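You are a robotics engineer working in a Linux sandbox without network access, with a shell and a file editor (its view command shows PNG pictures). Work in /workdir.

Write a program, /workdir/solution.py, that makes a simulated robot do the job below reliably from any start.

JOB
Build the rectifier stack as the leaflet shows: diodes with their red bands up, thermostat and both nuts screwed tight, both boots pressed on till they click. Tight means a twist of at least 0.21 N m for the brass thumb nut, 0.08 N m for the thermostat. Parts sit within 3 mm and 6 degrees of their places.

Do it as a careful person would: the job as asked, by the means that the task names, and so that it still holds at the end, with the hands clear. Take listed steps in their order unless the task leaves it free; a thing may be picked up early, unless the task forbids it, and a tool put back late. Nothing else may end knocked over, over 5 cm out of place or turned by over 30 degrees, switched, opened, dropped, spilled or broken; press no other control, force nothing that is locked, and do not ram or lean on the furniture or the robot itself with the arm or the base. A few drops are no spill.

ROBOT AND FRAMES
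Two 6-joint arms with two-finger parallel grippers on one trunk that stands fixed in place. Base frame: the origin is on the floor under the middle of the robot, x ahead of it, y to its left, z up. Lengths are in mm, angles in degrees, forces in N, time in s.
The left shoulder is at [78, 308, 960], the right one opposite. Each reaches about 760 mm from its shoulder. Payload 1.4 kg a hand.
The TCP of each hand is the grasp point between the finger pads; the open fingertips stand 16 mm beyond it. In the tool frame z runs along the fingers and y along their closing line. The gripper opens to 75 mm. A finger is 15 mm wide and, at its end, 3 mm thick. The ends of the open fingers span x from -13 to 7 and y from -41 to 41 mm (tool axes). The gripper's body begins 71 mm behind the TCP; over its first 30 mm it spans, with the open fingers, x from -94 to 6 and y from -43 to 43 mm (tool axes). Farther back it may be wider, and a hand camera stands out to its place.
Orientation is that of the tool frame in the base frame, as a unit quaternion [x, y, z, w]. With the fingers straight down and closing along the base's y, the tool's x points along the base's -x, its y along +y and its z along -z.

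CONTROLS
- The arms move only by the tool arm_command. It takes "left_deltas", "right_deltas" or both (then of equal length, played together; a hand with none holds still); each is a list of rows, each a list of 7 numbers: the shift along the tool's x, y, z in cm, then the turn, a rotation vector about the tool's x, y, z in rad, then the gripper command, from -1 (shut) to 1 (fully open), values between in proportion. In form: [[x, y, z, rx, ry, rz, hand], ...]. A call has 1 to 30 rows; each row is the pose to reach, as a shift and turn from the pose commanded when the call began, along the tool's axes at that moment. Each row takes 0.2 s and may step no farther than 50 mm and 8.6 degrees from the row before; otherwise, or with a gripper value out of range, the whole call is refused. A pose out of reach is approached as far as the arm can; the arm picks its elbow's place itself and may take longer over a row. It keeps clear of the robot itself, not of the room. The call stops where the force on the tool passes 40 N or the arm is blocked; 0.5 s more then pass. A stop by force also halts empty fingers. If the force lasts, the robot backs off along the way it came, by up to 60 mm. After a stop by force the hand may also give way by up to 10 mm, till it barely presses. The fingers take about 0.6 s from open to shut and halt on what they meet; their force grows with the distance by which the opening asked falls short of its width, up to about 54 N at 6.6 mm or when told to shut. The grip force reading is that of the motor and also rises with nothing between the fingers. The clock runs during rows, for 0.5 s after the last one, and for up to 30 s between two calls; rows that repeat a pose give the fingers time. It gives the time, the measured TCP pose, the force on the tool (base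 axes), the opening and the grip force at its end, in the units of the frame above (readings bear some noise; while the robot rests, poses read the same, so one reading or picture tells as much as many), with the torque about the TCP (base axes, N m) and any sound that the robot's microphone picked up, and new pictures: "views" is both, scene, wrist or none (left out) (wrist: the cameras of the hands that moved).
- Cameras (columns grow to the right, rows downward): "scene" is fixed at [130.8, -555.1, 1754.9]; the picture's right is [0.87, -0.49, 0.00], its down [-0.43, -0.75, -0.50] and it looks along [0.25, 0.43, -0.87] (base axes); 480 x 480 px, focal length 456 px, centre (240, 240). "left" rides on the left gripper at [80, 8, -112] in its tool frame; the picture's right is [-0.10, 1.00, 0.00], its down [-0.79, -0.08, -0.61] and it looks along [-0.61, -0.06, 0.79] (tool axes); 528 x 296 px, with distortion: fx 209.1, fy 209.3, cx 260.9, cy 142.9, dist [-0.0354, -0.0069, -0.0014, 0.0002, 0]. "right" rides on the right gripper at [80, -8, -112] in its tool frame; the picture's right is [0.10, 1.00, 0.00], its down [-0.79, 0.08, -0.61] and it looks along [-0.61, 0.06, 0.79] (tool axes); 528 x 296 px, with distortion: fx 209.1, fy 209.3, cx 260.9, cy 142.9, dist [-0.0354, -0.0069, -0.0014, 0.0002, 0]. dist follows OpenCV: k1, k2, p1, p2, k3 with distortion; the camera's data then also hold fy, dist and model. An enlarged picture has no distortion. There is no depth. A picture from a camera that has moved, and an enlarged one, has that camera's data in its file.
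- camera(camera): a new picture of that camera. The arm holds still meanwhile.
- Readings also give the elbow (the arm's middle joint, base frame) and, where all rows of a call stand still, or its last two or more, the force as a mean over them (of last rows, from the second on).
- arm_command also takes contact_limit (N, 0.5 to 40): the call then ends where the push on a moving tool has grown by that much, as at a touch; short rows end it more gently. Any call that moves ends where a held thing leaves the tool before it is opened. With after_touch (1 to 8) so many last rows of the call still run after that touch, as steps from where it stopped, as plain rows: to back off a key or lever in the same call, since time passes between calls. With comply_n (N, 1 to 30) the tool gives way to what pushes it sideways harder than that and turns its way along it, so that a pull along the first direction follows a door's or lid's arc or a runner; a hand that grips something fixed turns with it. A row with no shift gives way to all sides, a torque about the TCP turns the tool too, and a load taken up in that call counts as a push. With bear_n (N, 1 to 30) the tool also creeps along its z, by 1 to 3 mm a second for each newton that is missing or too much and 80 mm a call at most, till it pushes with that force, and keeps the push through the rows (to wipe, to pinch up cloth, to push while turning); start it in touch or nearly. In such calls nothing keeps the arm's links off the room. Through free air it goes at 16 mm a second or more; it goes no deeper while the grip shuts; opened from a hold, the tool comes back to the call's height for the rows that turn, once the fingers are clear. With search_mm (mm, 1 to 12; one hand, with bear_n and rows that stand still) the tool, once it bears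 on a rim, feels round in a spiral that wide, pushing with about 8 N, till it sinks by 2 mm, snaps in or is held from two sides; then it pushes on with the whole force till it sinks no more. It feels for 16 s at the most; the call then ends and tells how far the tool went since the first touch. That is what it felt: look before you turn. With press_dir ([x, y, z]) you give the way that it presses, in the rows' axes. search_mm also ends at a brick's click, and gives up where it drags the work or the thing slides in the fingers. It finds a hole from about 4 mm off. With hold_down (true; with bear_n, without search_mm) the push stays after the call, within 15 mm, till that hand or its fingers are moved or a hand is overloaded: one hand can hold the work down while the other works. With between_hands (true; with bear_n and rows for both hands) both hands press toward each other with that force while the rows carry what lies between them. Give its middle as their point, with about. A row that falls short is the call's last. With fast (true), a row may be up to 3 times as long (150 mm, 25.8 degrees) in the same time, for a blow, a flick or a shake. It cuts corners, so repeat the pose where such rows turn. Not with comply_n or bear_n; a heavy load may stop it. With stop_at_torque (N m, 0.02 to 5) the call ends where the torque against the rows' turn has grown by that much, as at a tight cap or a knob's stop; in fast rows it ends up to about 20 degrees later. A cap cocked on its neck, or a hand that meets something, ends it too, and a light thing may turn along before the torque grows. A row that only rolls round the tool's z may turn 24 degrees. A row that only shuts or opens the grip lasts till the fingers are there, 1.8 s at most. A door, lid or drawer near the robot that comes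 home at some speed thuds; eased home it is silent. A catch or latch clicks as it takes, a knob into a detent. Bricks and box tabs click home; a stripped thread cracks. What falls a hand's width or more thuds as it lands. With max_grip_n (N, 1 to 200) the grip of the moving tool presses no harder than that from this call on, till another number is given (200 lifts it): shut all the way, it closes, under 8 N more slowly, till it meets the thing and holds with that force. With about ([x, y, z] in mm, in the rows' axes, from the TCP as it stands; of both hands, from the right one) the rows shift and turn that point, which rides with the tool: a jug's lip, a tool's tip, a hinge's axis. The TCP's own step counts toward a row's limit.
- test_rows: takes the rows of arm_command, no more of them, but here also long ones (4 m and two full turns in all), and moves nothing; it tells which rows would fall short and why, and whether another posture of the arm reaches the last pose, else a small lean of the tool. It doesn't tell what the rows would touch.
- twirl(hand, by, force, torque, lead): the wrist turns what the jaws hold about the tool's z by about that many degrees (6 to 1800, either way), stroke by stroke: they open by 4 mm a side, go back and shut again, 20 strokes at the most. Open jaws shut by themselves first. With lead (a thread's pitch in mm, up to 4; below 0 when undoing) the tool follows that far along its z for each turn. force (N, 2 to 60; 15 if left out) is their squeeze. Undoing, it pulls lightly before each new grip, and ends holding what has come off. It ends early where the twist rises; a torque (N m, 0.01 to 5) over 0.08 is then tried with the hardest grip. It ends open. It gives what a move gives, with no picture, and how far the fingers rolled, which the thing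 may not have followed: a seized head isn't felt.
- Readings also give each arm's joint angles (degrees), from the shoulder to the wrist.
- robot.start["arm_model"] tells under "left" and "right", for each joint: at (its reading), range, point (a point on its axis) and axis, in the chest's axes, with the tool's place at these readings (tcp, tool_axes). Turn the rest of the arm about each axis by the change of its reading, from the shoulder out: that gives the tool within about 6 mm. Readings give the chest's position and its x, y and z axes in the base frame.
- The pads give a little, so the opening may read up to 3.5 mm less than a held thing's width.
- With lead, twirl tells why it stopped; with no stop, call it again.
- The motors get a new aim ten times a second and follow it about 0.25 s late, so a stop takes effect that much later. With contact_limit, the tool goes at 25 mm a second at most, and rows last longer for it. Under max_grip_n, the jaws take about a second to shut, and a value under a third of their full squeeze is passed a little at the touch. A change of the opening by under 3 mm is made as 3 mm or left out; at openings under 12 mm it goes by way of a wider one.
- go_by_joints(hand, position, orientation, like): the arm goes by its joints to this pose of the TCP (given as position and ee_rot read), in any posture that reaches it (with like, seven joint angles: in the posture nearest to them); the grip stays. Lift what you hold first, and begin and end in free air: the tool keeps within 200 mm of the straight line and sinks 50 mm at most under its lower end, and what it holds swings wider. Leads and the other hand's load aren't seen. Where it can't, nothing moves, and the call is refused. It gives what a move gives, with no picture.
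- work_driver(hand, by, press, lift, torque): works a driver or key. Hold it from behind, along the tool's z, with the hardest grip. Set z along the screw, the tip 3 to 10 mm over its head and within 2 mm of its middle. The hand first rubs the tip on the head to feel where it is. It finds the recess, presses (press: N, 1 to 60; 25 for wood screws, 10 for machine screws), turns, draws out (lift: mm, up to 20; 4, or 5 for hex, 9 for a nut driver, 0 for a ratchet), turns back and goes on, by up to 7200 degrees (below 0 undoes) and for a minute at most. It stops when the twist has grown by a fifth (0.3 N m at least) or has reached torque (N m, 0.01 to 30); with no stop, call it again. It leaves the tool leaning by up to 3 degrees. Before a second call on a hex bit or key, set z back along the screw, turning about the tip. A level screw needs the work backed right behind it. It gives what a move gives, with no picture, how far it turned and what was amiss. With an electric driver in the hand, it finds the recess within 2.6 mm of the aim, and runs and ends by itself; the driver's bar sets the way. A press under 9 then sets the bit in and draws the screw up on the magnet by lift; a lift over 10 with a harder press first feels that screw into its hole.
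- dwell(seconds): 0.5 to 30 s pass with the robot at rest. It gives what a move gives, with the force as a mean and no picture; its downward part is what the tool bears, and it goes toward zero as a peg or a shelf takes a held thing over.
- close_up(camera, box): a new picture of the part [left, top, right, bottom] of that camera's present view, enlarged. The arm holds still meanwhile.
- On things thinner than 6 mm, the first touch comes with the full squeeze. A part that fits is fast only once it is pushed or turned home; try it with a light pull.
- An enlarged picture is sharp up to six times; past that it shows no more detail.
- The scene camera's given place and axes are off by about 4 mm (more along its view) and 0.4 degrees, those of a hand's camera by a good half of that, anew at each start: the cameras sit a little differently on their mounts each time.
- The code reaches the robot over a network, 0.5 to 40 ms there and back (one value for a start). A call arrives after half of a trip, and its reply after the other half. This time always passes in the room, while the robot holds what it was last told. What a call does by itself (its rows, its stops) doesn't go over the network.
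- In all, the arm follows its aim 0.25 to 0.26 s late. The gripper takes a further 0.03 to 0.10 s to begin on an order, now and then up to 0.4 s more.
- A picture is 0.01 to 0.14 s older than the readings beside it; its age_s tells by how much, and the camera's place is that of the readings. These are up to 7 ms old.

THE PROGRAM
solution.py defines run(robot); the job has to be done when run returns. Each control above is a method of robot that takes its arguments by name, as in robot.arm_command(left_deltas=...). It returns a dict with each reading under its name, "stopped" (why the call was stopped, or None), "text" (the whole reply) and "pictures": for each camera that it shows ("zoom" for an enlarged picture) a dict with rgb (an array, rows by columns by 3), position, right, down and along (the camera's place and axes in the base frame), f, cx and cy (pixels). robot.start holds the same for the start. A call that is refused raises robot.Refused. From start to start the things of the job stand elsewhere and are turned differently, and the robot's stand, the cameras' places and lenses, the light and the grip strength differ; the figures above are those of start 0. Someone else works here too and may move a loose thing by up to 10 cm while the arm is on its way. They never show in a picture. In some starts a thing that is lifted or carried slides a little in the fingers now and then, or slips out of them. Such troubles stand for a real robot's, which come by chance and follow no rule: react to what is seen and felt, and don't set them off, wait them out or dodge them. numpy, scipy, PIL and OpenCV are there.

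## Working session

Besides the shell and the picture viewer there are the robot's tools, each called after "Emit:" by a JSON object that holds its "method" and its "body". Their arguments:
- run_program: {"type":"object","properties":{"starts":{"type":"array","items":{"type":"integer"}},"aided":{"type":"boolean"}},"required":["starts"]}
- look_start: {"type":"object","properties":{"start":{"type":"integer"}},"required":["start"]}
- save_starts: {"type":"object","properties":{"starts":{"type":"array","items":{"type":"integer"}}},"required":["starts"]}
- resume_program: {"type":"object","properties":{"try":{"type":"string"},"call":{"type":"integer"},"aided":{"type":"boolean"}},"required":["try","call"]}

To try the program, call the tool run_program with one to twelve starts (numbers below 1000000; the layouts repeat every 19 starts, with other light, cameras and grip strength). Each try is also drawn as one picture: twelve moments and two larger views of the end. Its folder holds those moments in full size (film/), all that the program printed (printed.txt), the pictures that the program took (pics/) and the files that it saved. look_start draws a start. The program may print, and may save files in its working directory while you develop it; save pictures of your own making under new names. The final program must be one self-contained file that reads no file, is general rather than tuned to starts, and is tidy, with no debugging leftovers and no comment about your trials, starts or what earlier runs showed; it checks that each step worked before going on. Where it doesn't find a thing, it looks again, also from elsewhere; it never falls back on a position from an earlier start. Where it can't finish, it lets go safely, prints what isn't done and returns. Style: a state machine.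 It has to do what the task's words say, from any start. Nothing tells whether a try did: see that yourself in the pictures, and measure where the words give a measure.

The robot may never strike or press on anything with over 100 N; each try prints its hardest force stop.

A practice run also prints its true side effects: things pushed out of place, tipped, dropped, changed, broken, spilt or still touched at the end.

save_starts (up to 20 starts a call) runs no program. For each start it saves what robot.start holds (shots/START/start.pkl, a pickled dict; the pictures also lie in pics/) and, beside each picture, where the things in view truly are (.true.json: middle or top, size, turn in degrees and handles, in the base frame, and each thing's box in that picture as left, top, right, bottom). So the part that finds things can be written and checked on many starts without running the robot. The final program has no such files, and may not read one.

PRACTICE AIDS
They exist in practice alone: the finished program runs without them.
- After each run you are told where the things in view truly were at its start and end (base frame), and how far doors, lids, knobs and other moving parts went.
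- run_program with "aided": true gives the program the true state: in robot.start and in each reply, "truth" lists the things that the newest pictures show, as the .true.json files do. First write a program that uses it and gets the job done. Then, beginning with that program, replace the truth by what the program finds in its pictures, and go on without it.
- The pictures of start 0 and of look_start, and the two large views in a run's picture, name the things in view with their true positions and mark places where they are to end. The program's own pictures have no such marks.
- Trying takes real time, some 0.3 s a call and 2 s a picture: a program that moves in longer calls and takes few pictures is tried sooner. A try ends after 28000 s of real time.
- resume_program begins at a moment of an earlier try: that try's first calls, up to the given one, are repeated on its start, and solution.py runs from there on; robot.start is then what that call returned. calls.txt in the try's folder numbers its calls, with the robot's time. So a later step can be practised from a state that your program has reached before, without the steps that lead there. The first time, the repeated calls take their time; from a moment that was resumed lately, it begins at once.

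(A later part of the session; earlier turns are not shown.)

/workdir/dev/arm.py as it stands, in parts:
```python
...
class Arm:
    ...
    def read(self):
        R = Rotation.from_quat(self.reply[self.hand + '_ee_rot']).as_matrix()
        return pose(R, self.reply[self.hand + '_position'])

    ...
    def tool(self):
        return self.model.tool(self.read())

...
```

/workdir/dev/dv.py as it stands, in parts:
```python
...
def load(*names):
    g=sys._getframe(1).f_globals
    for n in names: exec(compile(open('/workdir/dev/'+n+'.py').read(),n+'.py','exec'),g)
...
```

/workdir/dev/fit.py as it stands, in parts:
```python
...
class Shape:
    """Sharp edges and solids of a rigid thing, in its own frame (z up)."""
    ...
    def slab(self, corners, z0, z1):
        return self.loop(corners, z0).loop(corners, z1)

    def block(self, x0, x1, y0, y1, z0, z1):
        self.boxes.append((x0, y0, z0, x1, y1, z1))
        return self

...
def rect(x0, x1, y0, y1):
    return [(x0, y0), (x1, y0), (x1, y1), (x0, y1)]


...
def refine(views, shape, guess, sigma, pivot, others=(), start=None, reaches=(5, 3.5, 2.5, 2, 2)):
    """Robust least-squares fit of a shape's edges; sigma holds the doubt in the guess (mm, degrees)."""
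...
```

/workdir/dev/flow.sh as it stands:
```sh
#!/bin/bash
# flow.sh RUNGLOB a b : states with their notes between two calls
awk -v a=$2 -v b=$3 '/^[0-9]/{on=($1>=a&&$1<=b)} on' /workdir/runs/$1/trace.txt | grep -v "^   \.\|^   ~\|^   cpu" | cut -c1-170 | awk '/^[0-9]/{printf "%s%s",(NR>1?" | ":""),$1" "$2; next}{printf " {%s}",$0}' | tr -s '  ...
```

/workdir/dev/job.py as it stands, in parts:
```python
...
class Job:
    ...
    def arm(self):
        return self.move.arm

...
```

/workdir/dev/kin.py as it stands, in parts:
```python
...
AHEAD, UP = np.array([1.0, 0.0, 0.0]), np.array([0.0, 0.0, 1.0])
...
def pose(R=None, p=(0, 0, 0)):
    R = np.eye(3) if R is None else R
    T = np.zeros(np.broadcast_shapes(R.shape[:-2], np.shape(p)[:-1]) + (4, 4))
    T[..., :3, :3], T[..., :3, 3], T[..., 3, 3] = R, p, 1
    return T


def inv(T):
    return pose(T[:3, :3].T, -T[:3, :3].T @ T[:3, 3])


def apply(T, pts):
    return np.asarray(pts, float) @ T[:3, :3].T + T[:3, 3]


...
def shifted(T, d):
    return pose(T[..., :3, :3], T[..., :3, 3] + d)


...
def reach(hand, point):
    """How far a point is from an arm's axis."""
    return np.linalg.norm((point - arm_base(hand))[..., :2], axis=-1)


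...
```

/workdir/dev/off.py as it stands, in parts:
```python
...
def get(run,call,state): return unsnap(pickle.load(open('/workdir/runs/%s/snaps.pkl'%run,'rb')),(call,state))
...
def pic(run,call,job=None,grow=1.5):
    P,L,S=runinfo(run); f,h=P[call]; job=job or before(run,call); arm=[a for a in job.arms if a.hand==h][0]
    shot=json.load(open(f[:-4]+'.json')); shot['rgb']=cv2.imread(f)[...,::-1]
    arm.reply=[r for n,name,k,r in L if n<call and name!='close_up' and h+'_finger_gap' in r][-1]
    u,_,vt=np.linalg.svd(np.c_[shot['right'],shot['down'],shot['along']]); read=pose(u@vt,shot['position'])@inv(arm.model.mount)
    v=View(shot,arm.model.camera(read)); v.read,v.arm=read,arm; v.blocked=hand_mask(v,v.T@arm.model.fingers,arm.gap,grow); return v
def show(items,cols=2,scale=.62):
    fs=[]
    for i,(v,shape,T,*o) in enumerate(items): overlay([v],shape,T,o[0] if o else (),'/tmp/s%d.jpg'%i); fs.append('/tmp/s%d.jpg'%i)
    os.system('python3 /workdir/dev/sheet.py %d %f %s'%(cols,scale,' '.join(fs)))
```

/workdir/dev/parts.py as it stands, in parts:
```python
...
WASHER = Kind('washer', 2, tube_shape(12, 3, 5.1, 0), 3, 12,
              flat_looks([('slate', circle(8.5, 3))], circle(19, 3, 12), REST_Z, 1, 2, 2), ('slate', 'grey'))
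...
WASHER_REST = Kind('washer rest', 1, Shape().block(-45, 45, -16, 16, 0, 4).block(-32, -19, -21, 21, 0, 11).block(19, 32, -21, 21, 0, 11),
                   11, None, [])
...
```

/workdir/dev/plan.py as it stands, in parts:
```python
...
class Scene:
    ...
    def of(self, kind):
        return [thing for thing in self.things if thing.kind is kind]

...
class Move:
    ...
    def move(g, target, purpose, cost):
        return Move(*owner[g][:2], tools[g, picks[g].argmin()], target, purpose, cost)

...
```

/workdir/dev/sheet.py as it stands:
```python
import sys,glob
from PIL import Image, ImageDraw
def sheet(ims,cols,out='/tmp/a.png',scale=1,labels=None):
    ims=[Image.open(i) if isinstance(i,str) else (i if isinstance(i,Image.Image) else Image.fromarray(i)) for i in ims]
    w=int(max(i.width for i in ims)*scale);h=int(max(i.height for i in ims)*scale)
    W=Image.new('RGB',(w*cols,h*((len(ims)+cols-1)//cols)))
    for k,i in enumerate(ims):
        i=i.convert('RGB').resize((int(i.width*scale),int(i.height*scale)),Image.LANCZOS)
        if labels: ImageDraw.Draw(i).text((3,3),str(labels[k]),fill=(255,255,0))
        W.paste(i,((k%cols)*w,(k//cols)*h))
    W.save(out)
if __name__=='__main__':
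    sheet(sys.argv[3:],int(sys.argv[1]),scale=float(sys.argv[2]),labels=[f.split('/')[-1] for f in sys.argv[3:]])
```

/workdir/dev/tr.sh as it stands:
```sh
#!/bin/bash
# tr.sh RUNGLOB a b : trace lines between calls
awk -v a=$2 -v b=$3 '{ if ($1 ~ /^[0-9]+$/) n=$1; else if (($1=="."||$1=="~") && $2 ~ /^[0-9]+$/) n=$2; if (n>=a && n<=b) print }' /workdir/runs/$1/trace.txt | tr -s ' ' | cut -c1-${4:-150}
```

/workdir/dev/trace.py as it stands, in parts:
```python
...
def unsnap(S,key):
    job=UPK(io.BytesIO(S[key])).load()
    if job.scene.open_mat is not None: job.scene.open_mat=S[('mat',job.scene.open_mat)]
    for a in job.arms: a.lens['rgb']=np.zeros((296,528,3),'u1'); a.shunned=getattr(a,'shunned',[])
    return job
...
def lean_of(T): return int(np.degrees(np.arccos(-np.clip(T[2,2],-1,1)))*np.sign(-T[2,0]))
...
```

View /tmp/a.png

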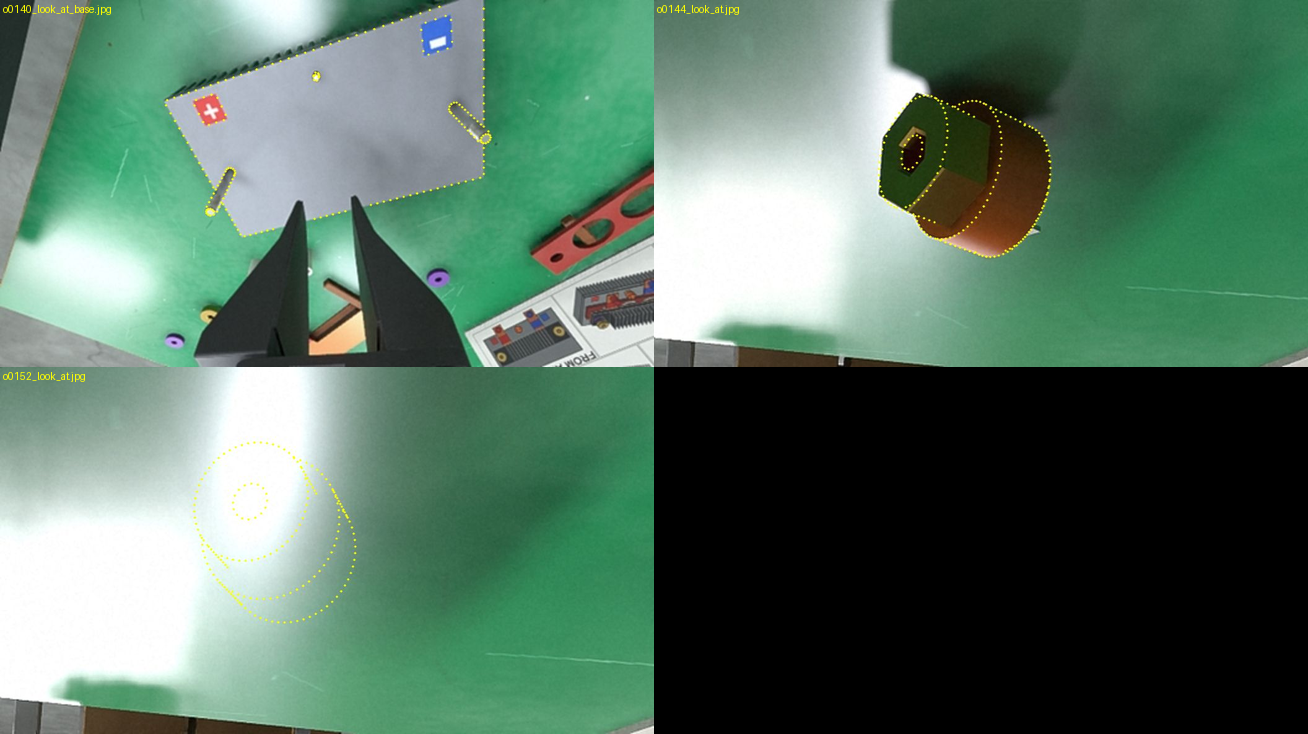

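```bash
cd /workdir/dev; ./flow.sh '045*148' 564 830 | sed 's/{found[^}]*}/{found}/g'; grep -n "found" /workdir/runs/045_start148/trace.txt | grep -o "washer\[[^]]*\][0-9.]*" | tr '\n' ' '; ls /workdir/runs/045_start148/ | awk '/^o0[67]/' | tr '\n' ' '; sed -n 1,160p parts.py | grep -n -i -B1 -A4 "washer\|REST_Z"
```

```text
564 CHOOSE_PART | 564 SURVEY {found} | 607 SITE_BASE {base [338 -69 730] 8.2 None} | 607 CHOOSE_PART | 607 PLAN {move build right lean 28 w 24 cost 5.7 from [539 -644 742] r 590 to [242 -83 821]} | 607 INSPECT | 610 GRASP | 616 PLAN {move build right lean 28 w 24 cost 6.3 from [538 -644 742] r 588 to [242 -83 821]} | 616 INSPECT | 618 SEARCH {at [549 -667 730] 0.54} | 623 PLAN {move relay right lean 37 w 24 cost 6.5 from [549 -667 730] r 611 to [390 -560 730]} | 623 INSPECT | 625 SEARCH | 630 SURVEY {found} | 673 SITE_BASE {base [337 -71 730] 7.5 None} | 673 CHOOSE_PART | 673 PLAN {move relay right lean 39 w 24 cost 6.4 from [591 -636 742] r 628 to [390 -560 730]} | 673 INSPECT | 676 SEARCH {at [550 -667 730] 0.52} | 681 PLAN {move relay right lean 39 w 24 cost 6.7 from [550 -667 730] r 612 to [390 -560 730]} | 681 INSPECT | 683 SEARCH | 688 SURVEY {found} | 731 SITE_BASE {base [338 -69 730] 8.2 None} | 731 CHOOSE_PART | 731 PLAN {move relay right lean 40 w 24 cost 8.0 from [548 -665 730] r 609 to [310 -560 730]} | 731 INSPECT | 734 GRASP {TROUBLE a part slipped out of the fingers} | 737 RECOVER | 740 SEARCH {at [539 -667 730] 0.67} | 745 PLAN {move relay right lean 37 w 24 cost 13.9 from [539 -667 730] r 603 to [390 -480 730]} | 745 INSPECT | 747 GRASP | 752 CARRY | 753 SET_DOWN | 760 PLAN {move build right lean 10 w 24 cost 0.04 from [393 -479 730] r 378 to [242 -83 821]} | 760 INSPECT | 762 GRASP | 767 CARRY | 769 ALIGN | 771 INSERT | 774 LOWER |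 778 VERIFY {CHECK 0.66 64 [0.95 0.85 -0.30] -1.2 0.90 } | 780 CHOOSE_PART | 780 SURVEY {found} | 823 SITE_BASE {base [338 -69 730] 8.1 None} | 823 CHOOSE_PART | 823 SURVEY {found}
washer[539,-644]0.52 washer[591,-636]0.47 washer[565,-640]0.00 washer[565,-640]0.00 washer[591,-636]0.47 washer[565,-640]0.00 washer[548,-665]0.45 washer[565,-640]0.00 washer[242,-83]0.67 washer[565,-640]0.00 washer[242,-84]0.67 washer[565,-640]0.00 washer[242,-83]0.67 o0607_look_at_base.jpg o0610_look_at.jpg o0618_look_at.jpg o0625_look_at.jpg o0673_look_at_base.jpg o0676_look_at.jpg o0683_look_at.jpg o0731_look_at_base.jpg o0734_look_at.jpg o0747_look_at.jpg o0753_look_in_hand.jpg o0755_look_in_hand.jpg o0760_look_at.jpg o0762_look_at.jpg o0768_look_in_hand.jpg o0771_look_at_base.jpg o0771_look_in_hand.jpg o0780_look_at_base.jpg o0780_look_at_seat.jpg 10-DIODE_PITCH = 53.0
11:REST_Z = 12.0
12-FIN_END, FIN_PITCH = 66.0, 9.923
13-
14-
15-def circle(r, z, n=8, x=0.0, y=0.0):
--
135-LOCATOR = Kind('locator', 1, locator_shape(), 6, None, flat_looks(
136:    [('red', grid((-106, -84, -27, 27, 84, 106), (-19, 19), 6))], strip_halo(6), REST_Z, 60, 3, 5))
137-COOLER = Kind('upper heat sink', 1, cooler_shape(), 36, None, [Look(
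138-    [('black', grid((-55, -18, 18, 55), (-18, 0, 18), 30)), ('black', grid((-106, -84, 84, 106), (-17, 17), 8))],
139-    np.r_[grid((-45, 0, 45), (-62, 62), 18), grid((-100, 100), (-41, 41), 8), grid((-127, 127), (-14, 14), 8)], None, 60)])
140-DIODE = Kind('diode', 3, diode_shape(), 20, 21, [Look(
--
146-COLLAR = Kind('collar', 2, tube_shape(14, 8, 4.5), 8, 14, [Look([('purple', circle(9.5, 8))], circle(23, 8, 12))], ('purple',))
147:WASHER = Kind('washer', 2, tube_shape(12, 3, 5.1, 0), 3, 12,
148:              flat_looks([('slate', circle(8.5, 3))], circle(19, 3, 12), REST_Z, 1, 2, 2), ('slate', 'grey'))
149-NUT = Kind('nut', 2, nut_shape(), 14, 14.5, [Look([('brass', circle(9.5, 14))], circle(24, 14, 12))], ('brass',))
150-THERMOSTAT = Kind('thermostat', 1, thermostat_shape(), 20, 11, [
151-    Look([('orange', grid((2, 7), (-6, 0, 6), 14))], circle(24, 10, 12), on_side(11, 20), 12, 6),
152-    Look([('orange', circle(7, 18))], circle(21, 18, 12))], ('orange', 'copper'))
153:WASHER_REST = Kind('washer rest', 1, Shape().block(-45, 45, -16, 16, 0, 4).block(-32, -19, -21, 21, 0, 11).block(19, 32, -21, 21, 0, 11),
154-                   11, None, [])
155-BLUE_BOOT, RED_BOOT = boot_kind('blue'), boot_kind('red')
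156:LOOSE_KINDS = (LOWER_BAR, UPPER_BAR, LOCATOR, COOLER, DIODE, COLLAR, NUT, THERMOSTAT, BLUE_BOOT, RED_BOOT, WASHER, SLEEVE)
```

```bash
cd /workdir/dev; R=/workdir/runs/045_start148; ./tr.sh '045*148' 607 626 170; python3 sheet.py 3 0.5 $R/o0610_look_at.jpg $R/o0618_look_at.jpg $R/o0625_look_at.jpg $R/o0676_look_at.jpg $R/o0683_look_at.jpg $R/o0734_look_at.jpg $R/o0747_look_at.jpg $R/o0753_look_in_hand.jpg $R/o0760_look_at.jpg
```

```text
 ~ 607 look_at_base 0.60/0.62 n229 d [-0.15 2.4 -2.0] r [0.49 -0.05 0.41]
 ~ 607 look_at_base 0.62/0.63 n230 d [-0.11 2.4 -1.5] r [0.38 -0.14 0.47]
 found lowerh[338,-69]0.00 locato[338,-69]0.89 lowerb[338,-69]0.59 thermo[346,-121]0.72 sleeve[434,-55]0.68 collar[434,-55]0.63 diode[338,-69]0.61 sleeve[242,-83]0.59 dio
 cpu 19.1
607 SITE_BASE 
 base [338 -69 730] 8.2 None
607 CHOOSE_PART 
607 PLAN washer
 move build right lean 28 w 24 cost 5.7 from [539 -644 742] r 590 to [242 -83 821]
607 INSPECT washer
 . anchor 608 was [-1.2 0.09 -1.0] now [-0.20 0.30 0.00] 
 ~ 610 look_at 0.73/0.73 n126 d [-1.1 0.64 -0.66] r [-0.16 0.64 0.86]
610 GRASP washer
 . 611 r grasp z 764.2 lag [-1.1 -0.40 -0.15] [-0.20 -0.20 0.10] F [2 -2 0] tq 0.02 gap 35.9 
 . 612 r grasp z 758.5 lag [-0.04 -0.21 0.61] [-0.20 -0.20 0.20] F [-4 3 0] tq 0.00 gap 35.9 
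 . 613 r grasp z 755.9 lag [0.06 -1.3 0.52] [-0.30 -0.20 0.00] F [6 -5 -2] tq -0.05 gap 35.9 
 . 614 r grip z 755.9 lag [0.76 -1.1 0.62] [-0.10 -0.40 0.30] F [-2 2 0] tq -0.01 gap 0.00 
 . 615 r grip z 756.6 lag [0.96 -0.37 1.2] [-0.00 -0.20 0.20] F [-4 4 1] tq -0.01 gap 35.9 
 . 616 r rise z 790.9 lag [-0.29 0.65 -2.6] [0.30 0.00 0.20] F [1 0 -1] tq 0.02 gap 35.9 
616 PLAN washer
 move build right lean 28 w 24 cost 6.3 from [538 -644 742] r 588 to [242 -83 821]
616 INSPECT washer
 ~ 618 look_at 0.22/0.25 n136 d [1.5 -4.8 1.4] r [0.65 -0.95 -2.3]
 ~ 618 look_at 0.24/0.26 n133 d [1.8 -13.0 -0.06] r [0.50 -0.54 -2.0]
618 SEARCH washer
 at [549 -667 730] 0.54
623 PLAN washer
 move relay right lean 37 w 24 cost 6.5 from [549 -667 730] r 611 to [390 -560 730]
623 INSPECT washer
 ~ 625 look_at 0.23/0.29 n79 d [1.9 -7.4 2.2] r [0.68 -0.88 -3.0]
 ~ 625 look_at 0.29/0.30 n79 d [3.8 -11.6 -0.42] r [0.27 -0.65 -2.2]
625 SEARCH washer
```

View /tmp/a.png

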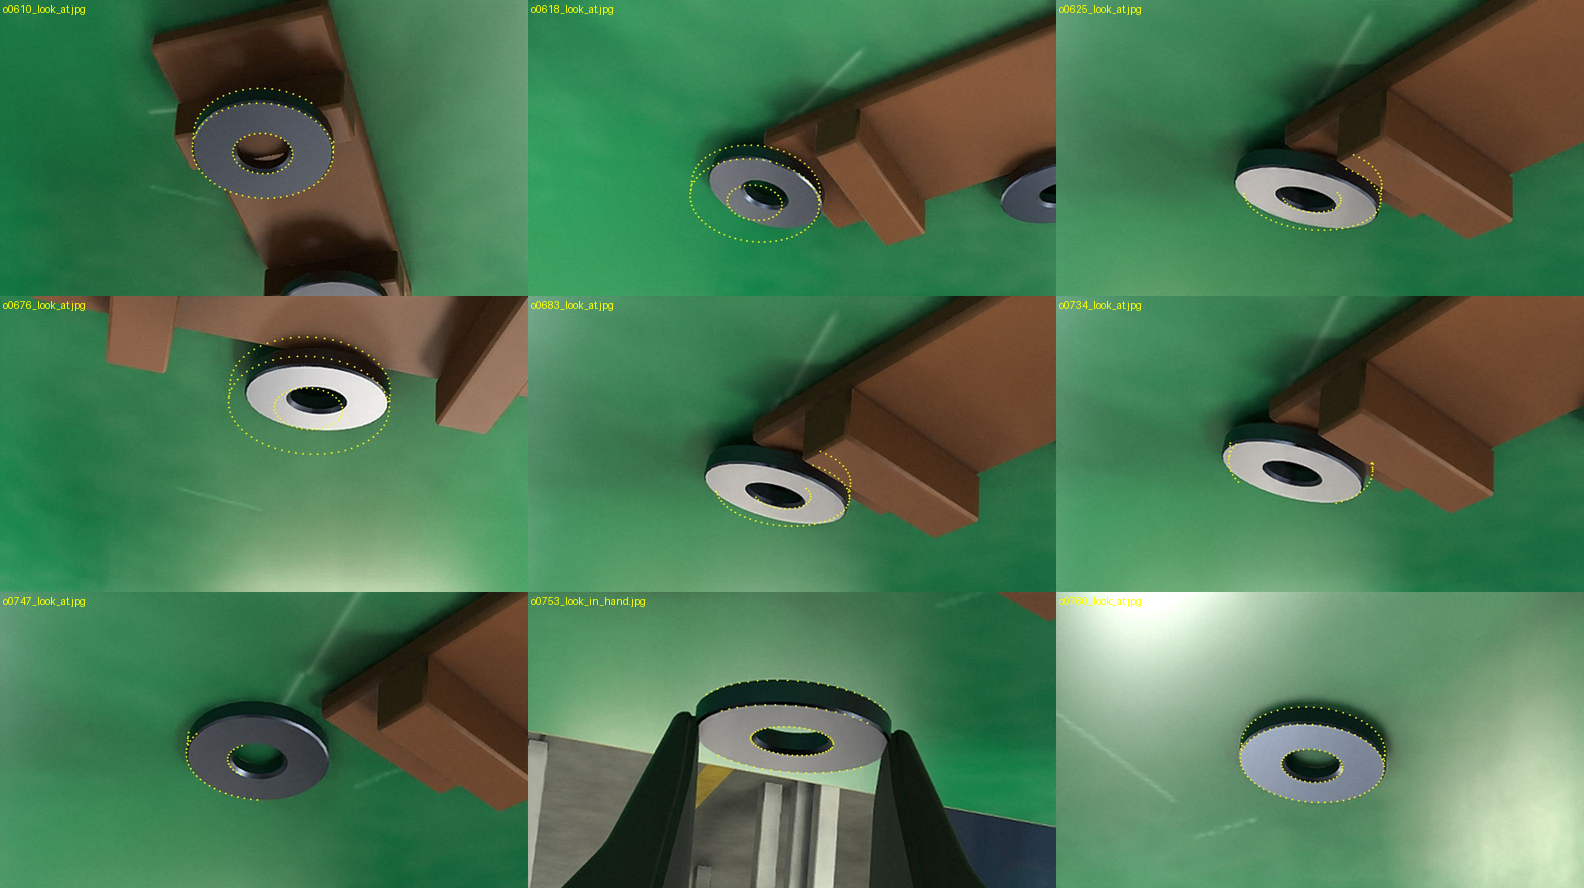

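```bash
cd /workdir/dev; cat parts.py | sed -n 1,160p; cat hand.py | sed -n 1,80p
```

```text
# --------------------------------------------------------------- the parts
# Each part's frame has its origin at the middle of its underside, z up as it is built in.

PLATE_Z = 45.0
STUD_X = 97.0
STUD_TOP = 110.0
PIN_Y = -53.0
TAB_X, POST_Y, POST_TOP = 56.0, -78.0, 20.0
DIODE_PITCH = 53.0
REST_Z = 12.0
FIN_END, FIN_PITCH = 66.0, 9.923


def circle(r, z, n=8, x=0.0, y=0.0):
    a = (np.arange(n) + 0.5) * 2 * np.pi / n
    return np.c_[x + r * np.cos(a), y + r * np.sin(a), np.full(n, float(z))]


def grid(xs, ys, z):
    return np.array([(x, y, z) for x in xs for y in ys], float)


def base_shape():
    s = Shape().loop(rect(-119.3, 119.3, -69.3, 69.3), PLATE_Z).block(-120, 120, -70, 70, 0, PLATE_Z)
    s.lines += [((x, -70, 0), (x, 70, 0)) for x in (-120, 120)]
    for side in (-1, 1):
        s.drum(side * STUD_X, 0, 4, PLATE_Z, STUD_TOP - 1, rims=(0,)).ring(side * STUD_X, 0, STUD_TOP, 3)
        s.loop(rect(side * 88 - 10, side * 88 + 10, -63, -43), PLATE_Z)
    return s.drum(0, PIN_Y, 2, PLATE_Z, PLATE_Z + 7.6)


def strip_shape(half, thick):
    s = Shape().block(-113, 113, -half, half, 0, thick)
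    return s.ring(-STUD_X, 0, thick, 7.5).ring(STUD_X, 0, thick, 7.5)


def bar_shape(x):
    edge = [(-113, -25), (x - 15, -25), (x - 15, -92), (x + 15, -92), (x + 15, -25), (113, -25), (113, 25), (-113, 25)]
    s = strip_shape(25, 4).slab(edge, 0, 4).block(x - 15, x + 15, -92, -25, 0, 4)
    s.lines += [((x - 15, y, 4), (x + 15, y, 4)) for y in (-34, -56)]
    return s.drum(x, POST_Y, 4, 4, POST_TOP - 1, rims=(0,)).ring(x, POST_Y, POST_TOP, 3.1)


def locator_shape():
    s = strip_shape(27, 6).slab(rect(-113, 113, -27, 27), 0, 6)
    for k in (-1, 0, 1):
        s.ring(k * DIODE_PITCH, 0, 6, 21.5)
    return s


def cooler_shape():
    s = strip_shape(27, 9.8).slab(rect(-113, 113, -27, 27), 0, 9.8).block(-FIN_END, FIN_END, -27, 27, 9.8, 36)
    s.lines += [((x, y, 9.8), (x, y, 36)) for x in (-FIN_END, FIN_END) for y in (-27, 27)]
    s.lines += [((x, -27, 9.8), (x, 27, 9.8)) for x in (-FIN_END, FIN_END)]
    for x in FIN_PITCH * np.arange(14) - FIN_END:
        s.loop(rect(x, x + 3, -27, 27), 36)
    return s


def tube_shape(radius, height, bore, bevel=0.25):
    return Shape().drum(0, 0, radius, bevel, height - bevel).ring(0, 0, height - bevel, bore).ring(0, 0, bevel, bore)


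def diode_shape():
    return Shape().drum(0, 0, 21, 1.2, 19).ring(0, 0, 20, 16.3)


def nut_shape():
    return Shape().drum(0, 0, 14.35, 4.2, 13.8).drum(0, 0, 9, 0, 4.2, rims=(0,)).ring(0, 0, 13.8, 4.35).ring(0, 0, 0, 4.35)


def boot_shape():
    return Shape().drum(0, 0, 9.5, 0, 20).drum(0, 0, 7, 20, 23, rims=(1,)).ring(0, 0, 0, 5.3)


def thermostat_shape():
    return Shape().drum(0, 0, 11, 9, 20).drum(0, 0, 10, 20, 21, rims=(1,)).drum(0, 0, 8.6, 0, 9, rims=(0,)).ring(0, 0, 0, 2.6) \
        .block(-5, 5, -5, 5, 21, 27)


class Look:
    """How a part shows from above in one way of lying: coloured marks, and a halo round them."""

    def __init__(self, marks, halo, rest=None, turns=1, tilt=1.0, lift=1.5):
        self.marks, self.halo = marks, np.asarray(halo, float)
        self.rest = np.eye(4) if rest is None else rest
        self.turns, self.tilt, self.lift = turns, tilt, lift


class Kind:
    """A sort of part. Long parts have no radius; round ones have tints, the colours that they show from any side."""

    def __init__(self, name, count, shape, height, radius, looks, tints=()):
        self.name, self.count, self.shape, self.height, self.radius = name, count, shape, height, radius
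        self.looks, self.tints = looks, tints


def raised(z):
    return pose(None, (0, 0, z))


def on_side(radius, height):
    """The pose of a round part that lies with its top toward x."""
    return pose(rot_y(np.pi / 2), (-height / 2, 0, radius))


def flat_looks(marks, halo, rest, turns, tilt, lift):
    """The looks of a flat part on its rest of that height, and on the table."""
    return [Look([(colour, pts + z * UP) for colour, pts in marks], halo + z * UP, raised(z), turns, t, l)
            for z, t, l in ((rest, tilt, lift), (0, 2, 1.5))]


def strip_halo(z):
    return np.r_[grid((-95, -30, 0, 30, 95), (-39, 39), z), grid((-126, 126), (-14, 14), z)]


def bar_kind(name, x, band):
    marks = [('copper', grid(np.linspace(-105, 105, 7), (-17, 17), 4)), ('copper', grid((x - 8, x + 8), (-65, -86), 4)),
             (band, grid((x - 7, x + 7), (-42, -50), 4))]
    return Kind(name, 1, bar_shape(x), 4, None, flat_looks(marks, strip_halo(4), 10, 60, 7, 6))


def boot_kind(colour):
    lying = Look([(colour, grid((-7, 0, 7), (-4, 4), 12))], circle(21, 9, 12), on_side(9.5, 23), 8)
    upright = Look([(colour, circle(4, 22, 6))], circle(19, 18, 12))
    return Kind(colour + ' boot', 1, boot_shape(), 23, 9.5, [lying, upright], (colour,))


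BASE = Kind('lower heat sink', 1, base_shape(), PLATE_Z, None, [Look(
    [('grey', grid(np.linspace(-105, 105, 6), (-25, 15, 55), PLATE_Z)), ('grey', grid((-50, -17, 17, 50), (-55,), PLATE_Z))],
    np.r_[grid((-90, -30, 30, 90), (-92, 92), PLATE_Z), grid((-142, 142), (-45, 0, 45), PLATE_Z)], None, 48)])
LOWER_BAR = bar_kind('lower bar', -TAB_X, 'blue')
UPPER_BAR = bar_kind('upper bar', TAB_X, 'red')
LOCATOR = Kind('locator', 1, locator_shape(), 6, None, flat_looks(
    [('red', grid((-106, -84, -27, 27, 84, 106), (-19, 19), 6))], strip_halo(6), REST_Z, 60, 3, 5))
COOLER = Kind('upper heat sink', 1, cooler_shape(), 36, None, [Look(
    [('black', grid((-55, -18, 18, 55), (-18, 0, 18), 30)), ('black', grid((-106, -84, 84, 106), (-17, 17), 8))],
    np.r_[grid((-45, 0, 45), (-62, 62), 18), grid((-100, 100), (-41, 41), 8), grid((-127, 127), (-14, 14), 8)], None, 60)])
DIODE = Kind('diode', 3, diode_shape(), 20, 21, [Look(
    [('red', circle(18, 20, 12)), ('pale', circle(8, 20))], circle(33, 20, 12))], ('red', 'pale', 'black'))
SLEEVE = Kind('sleeve', 2, tube_shape(7, 36, 4.4), 36, 7, [
    Look([('white', circle(5.4, 36)), ('pale', np.r_[circle(2, 14, 3), circle(2, 26, 3)])], circle(15, 36, 12)),
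    Look([('white', grid((-13, -4, 4, 13), (-2, 2), 12))], np.r_[grid((-12, 0, 12), (-14, 14), 8), grid((-26, 26), (0,), 8)],
         on_side(7, 36), 16)], ('pale',))
COLLAR = Kind('collar', 2, tube_shape(14, 8, 4.5), 8, 14, [Look([('purple', circle(9.5, 8))], circle(23, 8, 12))], ('purple',))
WASHER = Kind('washer', 2, tube_shape(12, 3, 5.1, 0), 3, 12,
              flat_looks([('slate', circle(8.5, 3))], circle(19, 3, 12), REST_Z, 1, 2, 2), ('slate', 'grey'))
NUT = Kind('nut', 2, nut_shape(), 14, 14.5, [Look([('brass', circle(9.5, 14))], circle(24, 14, 12))], ('brass',))
THERMOSTAT = Kind('thermostat', 1, thermostat_shape(), 20, 11, [
    Look([('orange', grid((2, 7), (-6, 0, 6), 14))], circle(24, 10, 12), on_side(11, 20), 12, 6),
    Look([('orange', circle(7, 18))], circle(21, 18, 12))], ('orange', 'copper'))
WASHER_REST = Kind('washer rest', 1, Shape().block(-45, 45, -16, 16, 0, 4).block(-32, -19, -21, 21, 0, 11).block(19, 32, -21, 21, 0, 11),
                   11, None, [])
BLUE_BOOT, RED_BOOT = boot_kind('blue'), boot_kind('red')
LOOSE_KINDS = (LOWER_BAR, UPPER_BAR, LOCATOR, COOLER, DIODE, COLLAR, NUT, THERMOSTAT, BLUE_BOOT, RED_BOOT, WASHER, SLEEVE)

# ---------------------------------------------------------------- the hand

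FULL_GAP = 75.0
EASY_ELBOW, STRETCHED_ELBOW = np.radians([35, 24])
PLATFORM = Shape().block(-400, 160, -445, 445, 795, 865)
DECK = Shape().block(-400, 150, -435, 435, 795, 860)


def camera_mount(hand):
    """The pose that the hand's camera is built to have in the tool frame."""
    s = SIDE[hand]
    along = unit([-0.609, -0.0596 * s, 0.7908])
    right = unit(np.cross([-0.787, -0.0772 * s, -0.612], along))
    return pose(np.c_[right, np.cross(along, right), along], (79.6, 7.85 * s, -111.7 + 0.5 * s))


def hand_hulls(gap):
    """Convex pieces of the gripper (tool frame) for an opening."""
    profile = ((16.0, -5.5, 2.5), (-13.0, -34.0, 8.0), (-36.0, -56.0, 18.0), (-58.0, -78.0, 27.0))
    hulls = []
    for s in (-1, 1):
        cuts = [[(x, s * (gap / 2 + y), z) for x in (7.0, back) for y in (0, thick)] for z, back, thick in profile]
        hulls += [a + b for a, b in zip(cuts, cuts[1:])]
        hulls.append([(x, s * (gap / 2 + y), z) for x in (7, -94) for y in (-50, 27) for z in (-57, -72)])
    hulls.append([(x, y, z) for x in (7, -94) for y in (-48, 48) for z in (-68, -102)])
    return [np.array(h, float) for h in hulls]


def hand_balls(hand, gap):
    """Balls (x, y, z, radius; tool frame) that fill the fingers, the gripper, its camera and the wrist."""
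    balls = []
    for s in (-1, 1):
        for z, r in ((14.5, 1.5), (11, 1.8), (7, 2.1), (2, 2.5), (-4, 3.1), (-11, 3.8), (-20, 5.4), (-32, 8), (-48, 11.5)):
            front, back = 6.5 - r, z - 21.5 + 1.4 * r
            for x in np.linspace(back, front, int(np.ceil((front - back) / (3.5 * r))) + 1):
                balls.append((x, s * (gap / 2 + r), z, r))
        balls += [(x, s * (gap / 2 + 17), -64, 10) for x in (-3, -25, -47, -69, -85)]
    balls += [(x, y, -86, 20) for x in (-14, -44, -74) for y in (-26, 0, 26)]
    balls += [(-44, 0, -125, 34), (-44, 0, -172, 48)]
    balls += [(x, 8 * SIDE[hand], -116, r) for x, r in ((10, 7), (32, 7), (54, 7), (83, 16))]
    return np.array(balls, float)


def body_room(read, opening):
    """How much nearer to its own platform the robot would let the hand come, at poses as the motors read them."""
    half = opening / 2
    balls = np.array([(x, y, z, 17) for x in (-73, -4) for y in (-half - 28, half + 28) for z in (-46, -64)]
                     + [(-78, y, -88, 17) for y in (-26, 26)]
                     + [(85, 0, -126, 24), (-44, 0, -188, 32), (0, -half - 5, 16, 16), (0, half + 5, 16, 16)])
    return (PLATFORM.distance(apply_all(read, balls[:, :3])) - balls[:, 3]).min(-1)


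def hand_mask(view, tool, gap, grow):
    """The pixels that the gripper hides; `tool` is its pose in the view's frame."""
    mask = np.zeros((view.height, view.width), np.uint8)
    for hull in hand_hulls(gap):
        px = view.project(apply(tool, hull))[0]
        cv2.fillConvexPoly(mask, cv2.convexHull(np.clip(px, -4000, 4000).round().astype(np.int32)), 1)
    k = 2 * int(np.ceil(grow * view.f / 140)) + 1
    return cv2.dilate(mask, cv2.getStructuringElement(cv2.MORPH_ELLIPSE, (k, k))) > 0


# ------------------------------------------------------------- calibration


class ArmModel:
    """Where the camera and the fingers truly are for a pose that the motors read.

    The unknowns are six joint offsets, the sag of four joints under their load,
    the pose of the arm's foot and the pose of the camera on its mount.
    """

    USUAL = np.r_[np.zeros(6), 0.04, 0.05, 0.35, 0.8, 0, 0, 0, 0, -0.9, 0, np.zeros(6)]
    DOUBT = np.r_[0.8, 0.8, 0.8, 2.2, 2, 2.2, 0.05, 0.2, 0.4, 0.3, 5, 4, 4, 0.5, 0.7, 0.5, 2.5, 2.5, 3, 0.25, 0.25, 0.25]
    MASSES = np.array([0.0, 1.4, 1.0, 0.47, 0.4, 0.9])
    least_elbow = EASY_ELBOW

    def __init__(self, hand):
        self.hand = hand
```

```bash
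cd /workdir/dev; cat > /tmp/w1.py <<'E'
import glob,re,os
fs=[]
for d in sorted(glob.glob('/workdir/runs/04[2-5]_start*')):
    if not os.path.exists(d+'/trace.txt'): continue
    L=open(d+'/trace.txt').read().split('\n'); on=False
    for l in L:
        w=l.split()
        if w and w[0].isdigit(): on=w[1:]==['INSPECT','washer']
        if on and w and w[0]=='~':
            fs.append(d+'/o%04d_look_at.jpg'%int(w[1])); break
print(len(fs)); os.system('python3 sheet.py 4 0.37 '+' '.join(fs[:16])); print(fs)
E
python3 /tmp/w1.py | cut -c1-900
```

```text
17
['/workdir/runs/042_start133/o0657_look_at.jpg', '/workdir/runs/042_start138/o0501_look_at.jpg', '/workdir/runs/042_start146/o0608_look_at.jpg', '/workdir/runs/042_start158/o0627_look_at.jpg', '/workdir/runs/043_start135/o0491_look_at.jpg', '/workdir/runs/043_start140/o0531_look_at.jpg', '/workdir/runs/043_start141/o0498_look_at.jpg', '/workdir/runs/043_start151/o0569_look_at.jpg', '/workdir/runs/044_start134/o0536_look_at.jpg', '/workdir/runs/044_start150/o0516_look_at.jpg', '/workdir/runs/045_start136/o0552_look_at.jpg', '/workdir/runs/045_start142/o0628_look_at.jpg', '/workdir/runs/045_start143/o0505_look_at.jpg', '/workdir/runs/045_start148/o0610_look_at.jpg', '/workdir/runs/045_start149/o0486_look_at.jpg', '/workdir/runs/045_start159/o0565_look_at.jpg', '/workdir/runs/045_start170/o0536_look_at.jpg']
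```

View /tmp/a.png

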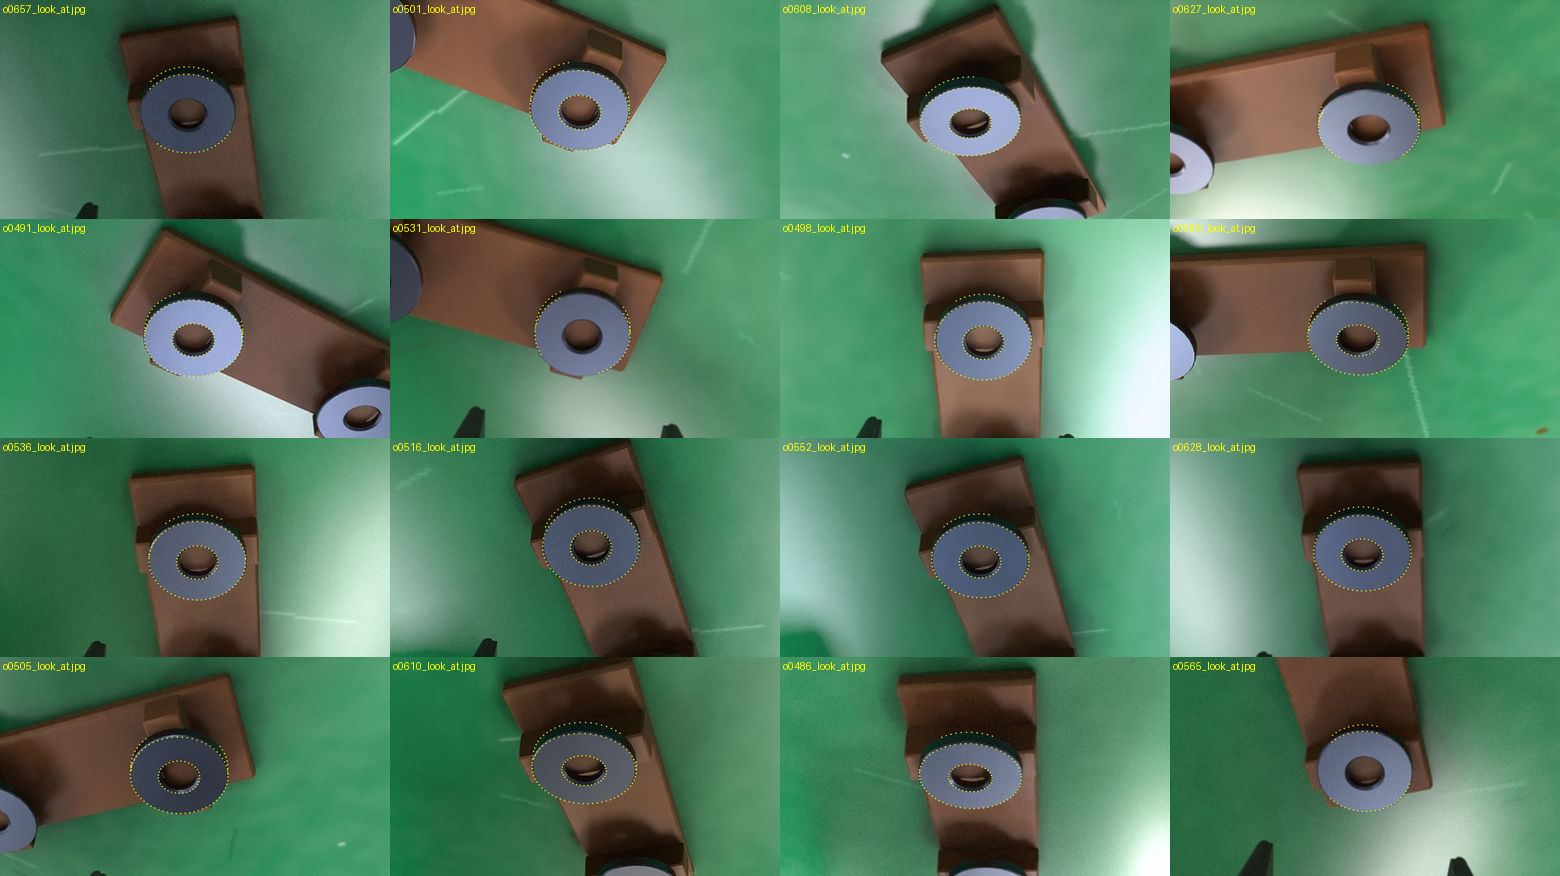

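```bash
cd /workdir/dev; cat > /tmp/w2.py <<'E'
exec(open('/workdir/dev/off.py').read())
for d in sorted(glob.glob('/workdir/runs/04[2-5]_start*')):
    run=os.path.basename(d)
    if not os.path.exists(d+'/snaps.pkl'): continue
    S=pickle.load(open(d+'/snaps.pkl','rb')); Lg=pickle.load(open(d+'/log.pkl','rb')); R={n:r for n,name,k,r in Lg}
    keys=[k for k in S if k[0]!='mat']
    for i,k in enumerate(keys):
        if k[1]!='GRASP': continue
        job=unsnap(S,k)
        if job.part.kind is not WASHER or job.part.T[2,3]<737: continue
        rest=job.scene.of(WASHER_REST); t=job.move.tool; h=job.arm.hand
        ang=np.degrees(np.arccos(abs(t[:3,1]@rest[0].T[:3,0]))) if rest else -1
        zs=[];
        for n in range(k[0]+1,keys[i+1][0]+1):
            r=R[n]; job.arm.reply=r; zs.append('%.1f/%.0f'%(job.arm.tool[2,3]-t[2,3]-job.seems,job.arm.gap))
        print(run[4:],k[0],'ang %.0f lean %d r %d'%(ang,lean_of(t),reach(h,job.part.middle)),' '.join(zs),keys[i+1][1])
E
python3 /tmp/w2.py
```

```text
start133 657 ang 75 lean 14 r 471 6.2/37 -2.5/37 -4.2/37 -4.7/29 -4.5/36 32.3/36 PLAN
start133 665 ang 15 lean 15 r 473 6.0/36 -1.1/36 -3.1/36 -4.8/23 23.5/23 CARRY
start133 686 ang 90 lean 14 r 524 5.8/36 -2.3/36 -3.0/36 -2.8/23 24.7/23 CARRY
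start138 501 ang 19 lean 19 r 532 4.4/37 -2.2/37 -5.5/37 -5.5/23 22.1/23 CARRY
start138 524 ang 19 lean 14 r 505 6.1/37 -1.0/37 -4.1/37 -4.2/23 23.1/23 CARRY
start146 608 ang 70 lean 29 r 589 5.3/37 -1.1/37 -2.8/37 -3.4/30 -3.4/36 31.5/36 PLAN
start146 619 ang 5 lean 30 r 353 5.0/36 -1.8/36 -4.3/36 -4.2/23 23.7/23 CARRY
start146 639 ang 85 lean 9 r 399 5.7/36 -1.9/36 -4.1/36 -4.9/29 -4.8/36 31.7/36 PLAN
start146 647 ang 5 lean 10 r 399 5.9/36 -2.1/36 -4.4/36 -4.9/23 24.9/23 CARRY
start158 627 ang 19 lean 24 r 477 6.0/36 -1.3/36 -3.2/36 -3.7/23 24.7/23 CARRY
start158 683 ang 79 lean 14 r 528 6.1/36 -1.2/36 -3.9/36 -3.7/30 -3.7/36 31.7/36 PLAN
start158 691 ang 19 lean 19 r 529 5.2/36 -1.0/36 -3.0/36 -2.8/23 23.4/23 CARRY
start135 491 ang 24 lean 18 r 544 4.8/37 -0.8/37 -4.5/37 -4.1/23 24.1/23 CARRY
start135 512 ang 24 lean 28 r 579 7.0/36 -1.2/36 -2.0/36 -2.9/23 26.5/23 CARRY
start140 531 ang 11 lean 9 r 427 5.5/37 -0.7/37 -3.5/37 -3.8/23 24.0/23 CARRY
start140 552 ang 11 lean 9 r 394 6.5/36 -0.8/36 -3.8/36 -3.8/23 23.8/23 CARRY
start141 498 ang 81 lean 13 r 523 6.3/37 -0.4/37 -3.3/37 -3.4/29 -3.7/36 31.5/36 PLAN
start141 506 ang 21 lean 19 r 525 5.6/36 0.2/36 -1.7/23 28.3/23 CARRY
start141 526 ang 81 lean 23 r 574 4.9/36 -2.1/36 -2.9/36 -3.0/23 24.6/23 CARRY
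start151 569 ang 11 lean 23 r 357 5.5/37 -1.4/37 -3.3/37 -4.2/23 25.4/23 CARRY
start151 589 ang 86 lean 9 r 400 3.9/36 -1.7/36 -4.0/36 -4.5/29 -4.5/36 32.5/36 PLAN
start151 597 ang 26 lean 9 r 398 6.5/36 -1.3/36 -3.8/36 -3.8/23 24.8/23 CARRY
start134 536 ang 79 lean 13 r 416 8.6/37 0.2/37 0.6/22 28.4/22 CARRY
start134 557 ang 79 lean 14 r 466 7.0/36 -0.1/36 -2.7/36 -3.3/30 -3.3/36 32.7/36 PLAN
start134 565 ang 19 lean 15 r 465 6.2/36 -1.2/36 -4.2/36 -4.4/23 23.8/23 CARRY
start150 516 ang 64 lean 14 r 497 5.9/36 -1.8/36 -4.0/36 -4.5/29 -4.7/36 31.4/36 PLAN
start150 524 ang 71 lean 13 r 497 6.3/36 -0.8/36 -3.6/36 -4.5/30 -4.7/36 30.5/36 SEARCH
start150 537 ang 4 lean 10 r 498 5.8/36 -1.3/36 -4.4/36 -4.7/23 22.6/23 CARRY
start150 557 ang 64 lean 18 r 543 5.9/36 -2.5/36 -5.2/36 -5.0/30 -5.1/36 30.0/36 PLAN
start150 565 ang 86 lean 18 r 543 5.7/36 -1.4/36 -4.2/36 -4.6/29 -4.5/36 32.1/36 SEARCH
start150 578 ang 19 lean 23 r 543 5.9/36 -2.4/36 -4.1/36 -4.3/23 24.3/23 CARRY
start136 552 ang 66 lean 18 r 511 5.8/36 -1.0/36 -3.3/36 -2.9/23 25.2/23 CARRY
start136 572 ang 66 lean 23 r 560 4.7/36 -1.0/36 -3.7/36 -3.4/23 22.9/23 CARRY
start142 628 ang 81 lean 18 r 432 6.0/37 -1.6/37 -3.4/37 -3.4/22 24.9/22 CARRY
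start142 649 ang 81 lean 9 r 484 7.6/36 -0.3/36 -3.4/36 -3.8/29 -4.1/36 32.2/36 PLAN
start142 657 ang 21 lean 19 r 488 7.6/36 -0.2/36 -3.4/36 -3.9/23 24.5/23 CARRY
start143 505 ang 24 lean 18 r 299 4.2/37 -1.3/37 -3.6/37 -4.2/23 24.7/23 CARRY
start143 524 ang 24 lean 19 r 350 6.3/36 -1.7/36 -3.9/36 -4.2/23 25.2/23 CARRY
start148 610 ang 66 lean 28 r 588 4.9/36 -0.8/36 -3.4/36 -3.4/0 -2.7/36 31.6/36 PLAN
start149 486 ang 79 lean 34 r 616 5.8/37 -2.7/37 -4.8/37 -4.7/30 -5.5/36 31.3/36 PLAN
start149 494 ang 71 lean 39 r 617 4.4/36 -0.5/36 -2.6/36 -3.2/30 -3.4/36 34.3/36 SEARCH
start149 507 ang 73 lean 34 r 617 6.3/36 -2.5/36 -2.8/36 -3.4/30 -3.3/36 32.6/36 PLAN
start149 515 ang 71 lean 39 r 618 4.2/36 -0.7/36 -3.1/36 -3.1/30 -3.9/36 32.6/36 SEARCH
start149 541 ang 64 lean 15 r 525 4.6/36 -0.1/36 -1.7/36 -1.5/23 21.9/23 CARRY
start149 568 ang 64 lean 24 r 577 5.4/36 -1.4/36 -2.7/36 -3.7/23 23.9/23 CARRY
start159 565 ang 71 lean 9 r 425 8.2/37 -0.2/37 -3.2/37 -3.7/30 -3.6/36 32.8/36 PLAN
start159 573 ang 4 lean 9 r 425 6.1/36 -1.7/36 -2.8/36 -3.0/23 24.8/23 CARRY
start159 594 ang 71 lean 9 r 393 6.0/36 -1.2/36 -4.3/36 -4.7/23 23.5/23 CARRY
start170 536 ang 11 lean 24 r 356 5.7/37 -1.3/37 -3.5/37 -4.1/23 24.0/23 CARRY
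start170 556 ang 79 lean 10 r 400 5.7/36 -1.1/36 -4.0/36 -4.3/30 -4.8/36 32.5/36 PLAN
start170 564 ang 26 lean 15 r 400 7.9/36 -0.3/36 -2.7/36 -3.5/23 23.8/23 CARRY
```

```bash
cd /workdir/dev; cat > /tmp/w3.py <<'E'
exec(open('/workdir/dev/off.py').read())
cases=[('042_start138',501),('042_start146',608),('042_start158',627),('043_start135',491),('043_start141',498),('043_start151',569),('045_start143',505),('045_start148',610),('045_start159',565),('044_start150',516)]
def mk(L,W,H,X,w,l,top,b=0):
    s=Shape().block(-L,L,-W,W,0,H).slab(rect(-L,L,-W,W),0,H)
    for x in (-X,X):
        s.block(x-w,x+w,-l,l,H,top).slab(rect(x-w,x+w,-l,l),H,top)
        s.lines+=[((x+a,y,H),(x+a,y,top)) for a in(-w,w) for y in(-l,l)]
    return s
D=[]
for run,n in cases:
    job=get(run,n,'GRASP'); v=pic(run,n,job); w=job.part; rest=job.scene.of(WASHER_REST)[0]
    side=np.sign(apply(inv(rest.T),w.middle)[0]); R=rest.T[:3,:3]
    T=pose(R,np.r_[w.T[:2,3],730+job.seems]-R@(side*25.8,0,0))
    D.append([v,T,[(w.kind.shape,shifted(w.T,job.seems*UP))],w.middle])
p=np.array([44,15,3,25.8,4,15,11.8])
def score(p,upd=False):
    s=mk(*p); t=0
    for d in D:
        f=refine([d[0]],s,d[1],(1.5,1.5,.5,.5,.5,3),d[3],d[2],reaches=(6,4,2.5,2)); t+=f.share
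    return t/len(D)
best=score(p); print(best)
for step in (1,1,.5,.5,.25):
    for k in range(7):
        for sg in (1,-1):
            while True:
                q=p.copy(); q[k]+=sg*step; s=score(q)
                if s<=best: break
                p,best=q,s
    print(p,round(best,3))
s=mk(*p); show([(d[0],s,refine([d[0]],s,d[1],(1.5,1.5,.5,.5,.5,3),d[3],d[2],reaches=(6,4,2.5,2)).T,d[2]) for d in D[:9]],3,.5)
E
time python3 /tmp/w3.py
```

```text
0.40624528892965317
[42.  15.   3.  25.8  4.  15.  11.8] 0.478
[42.  15.   3.  25.8  4.  15.  11.8] 0.478
[42.5 15.   3.5 25.8  4.  15.  11.8] 0.495
[42.  15.   3.5 25.8  4.  15.  11.8] 0.496
[42.  15.   3.5 25.8  4.  15.  11.8] 0.496
real	0m11.314s
user	0m11.283s
sys	0m0.204s
```

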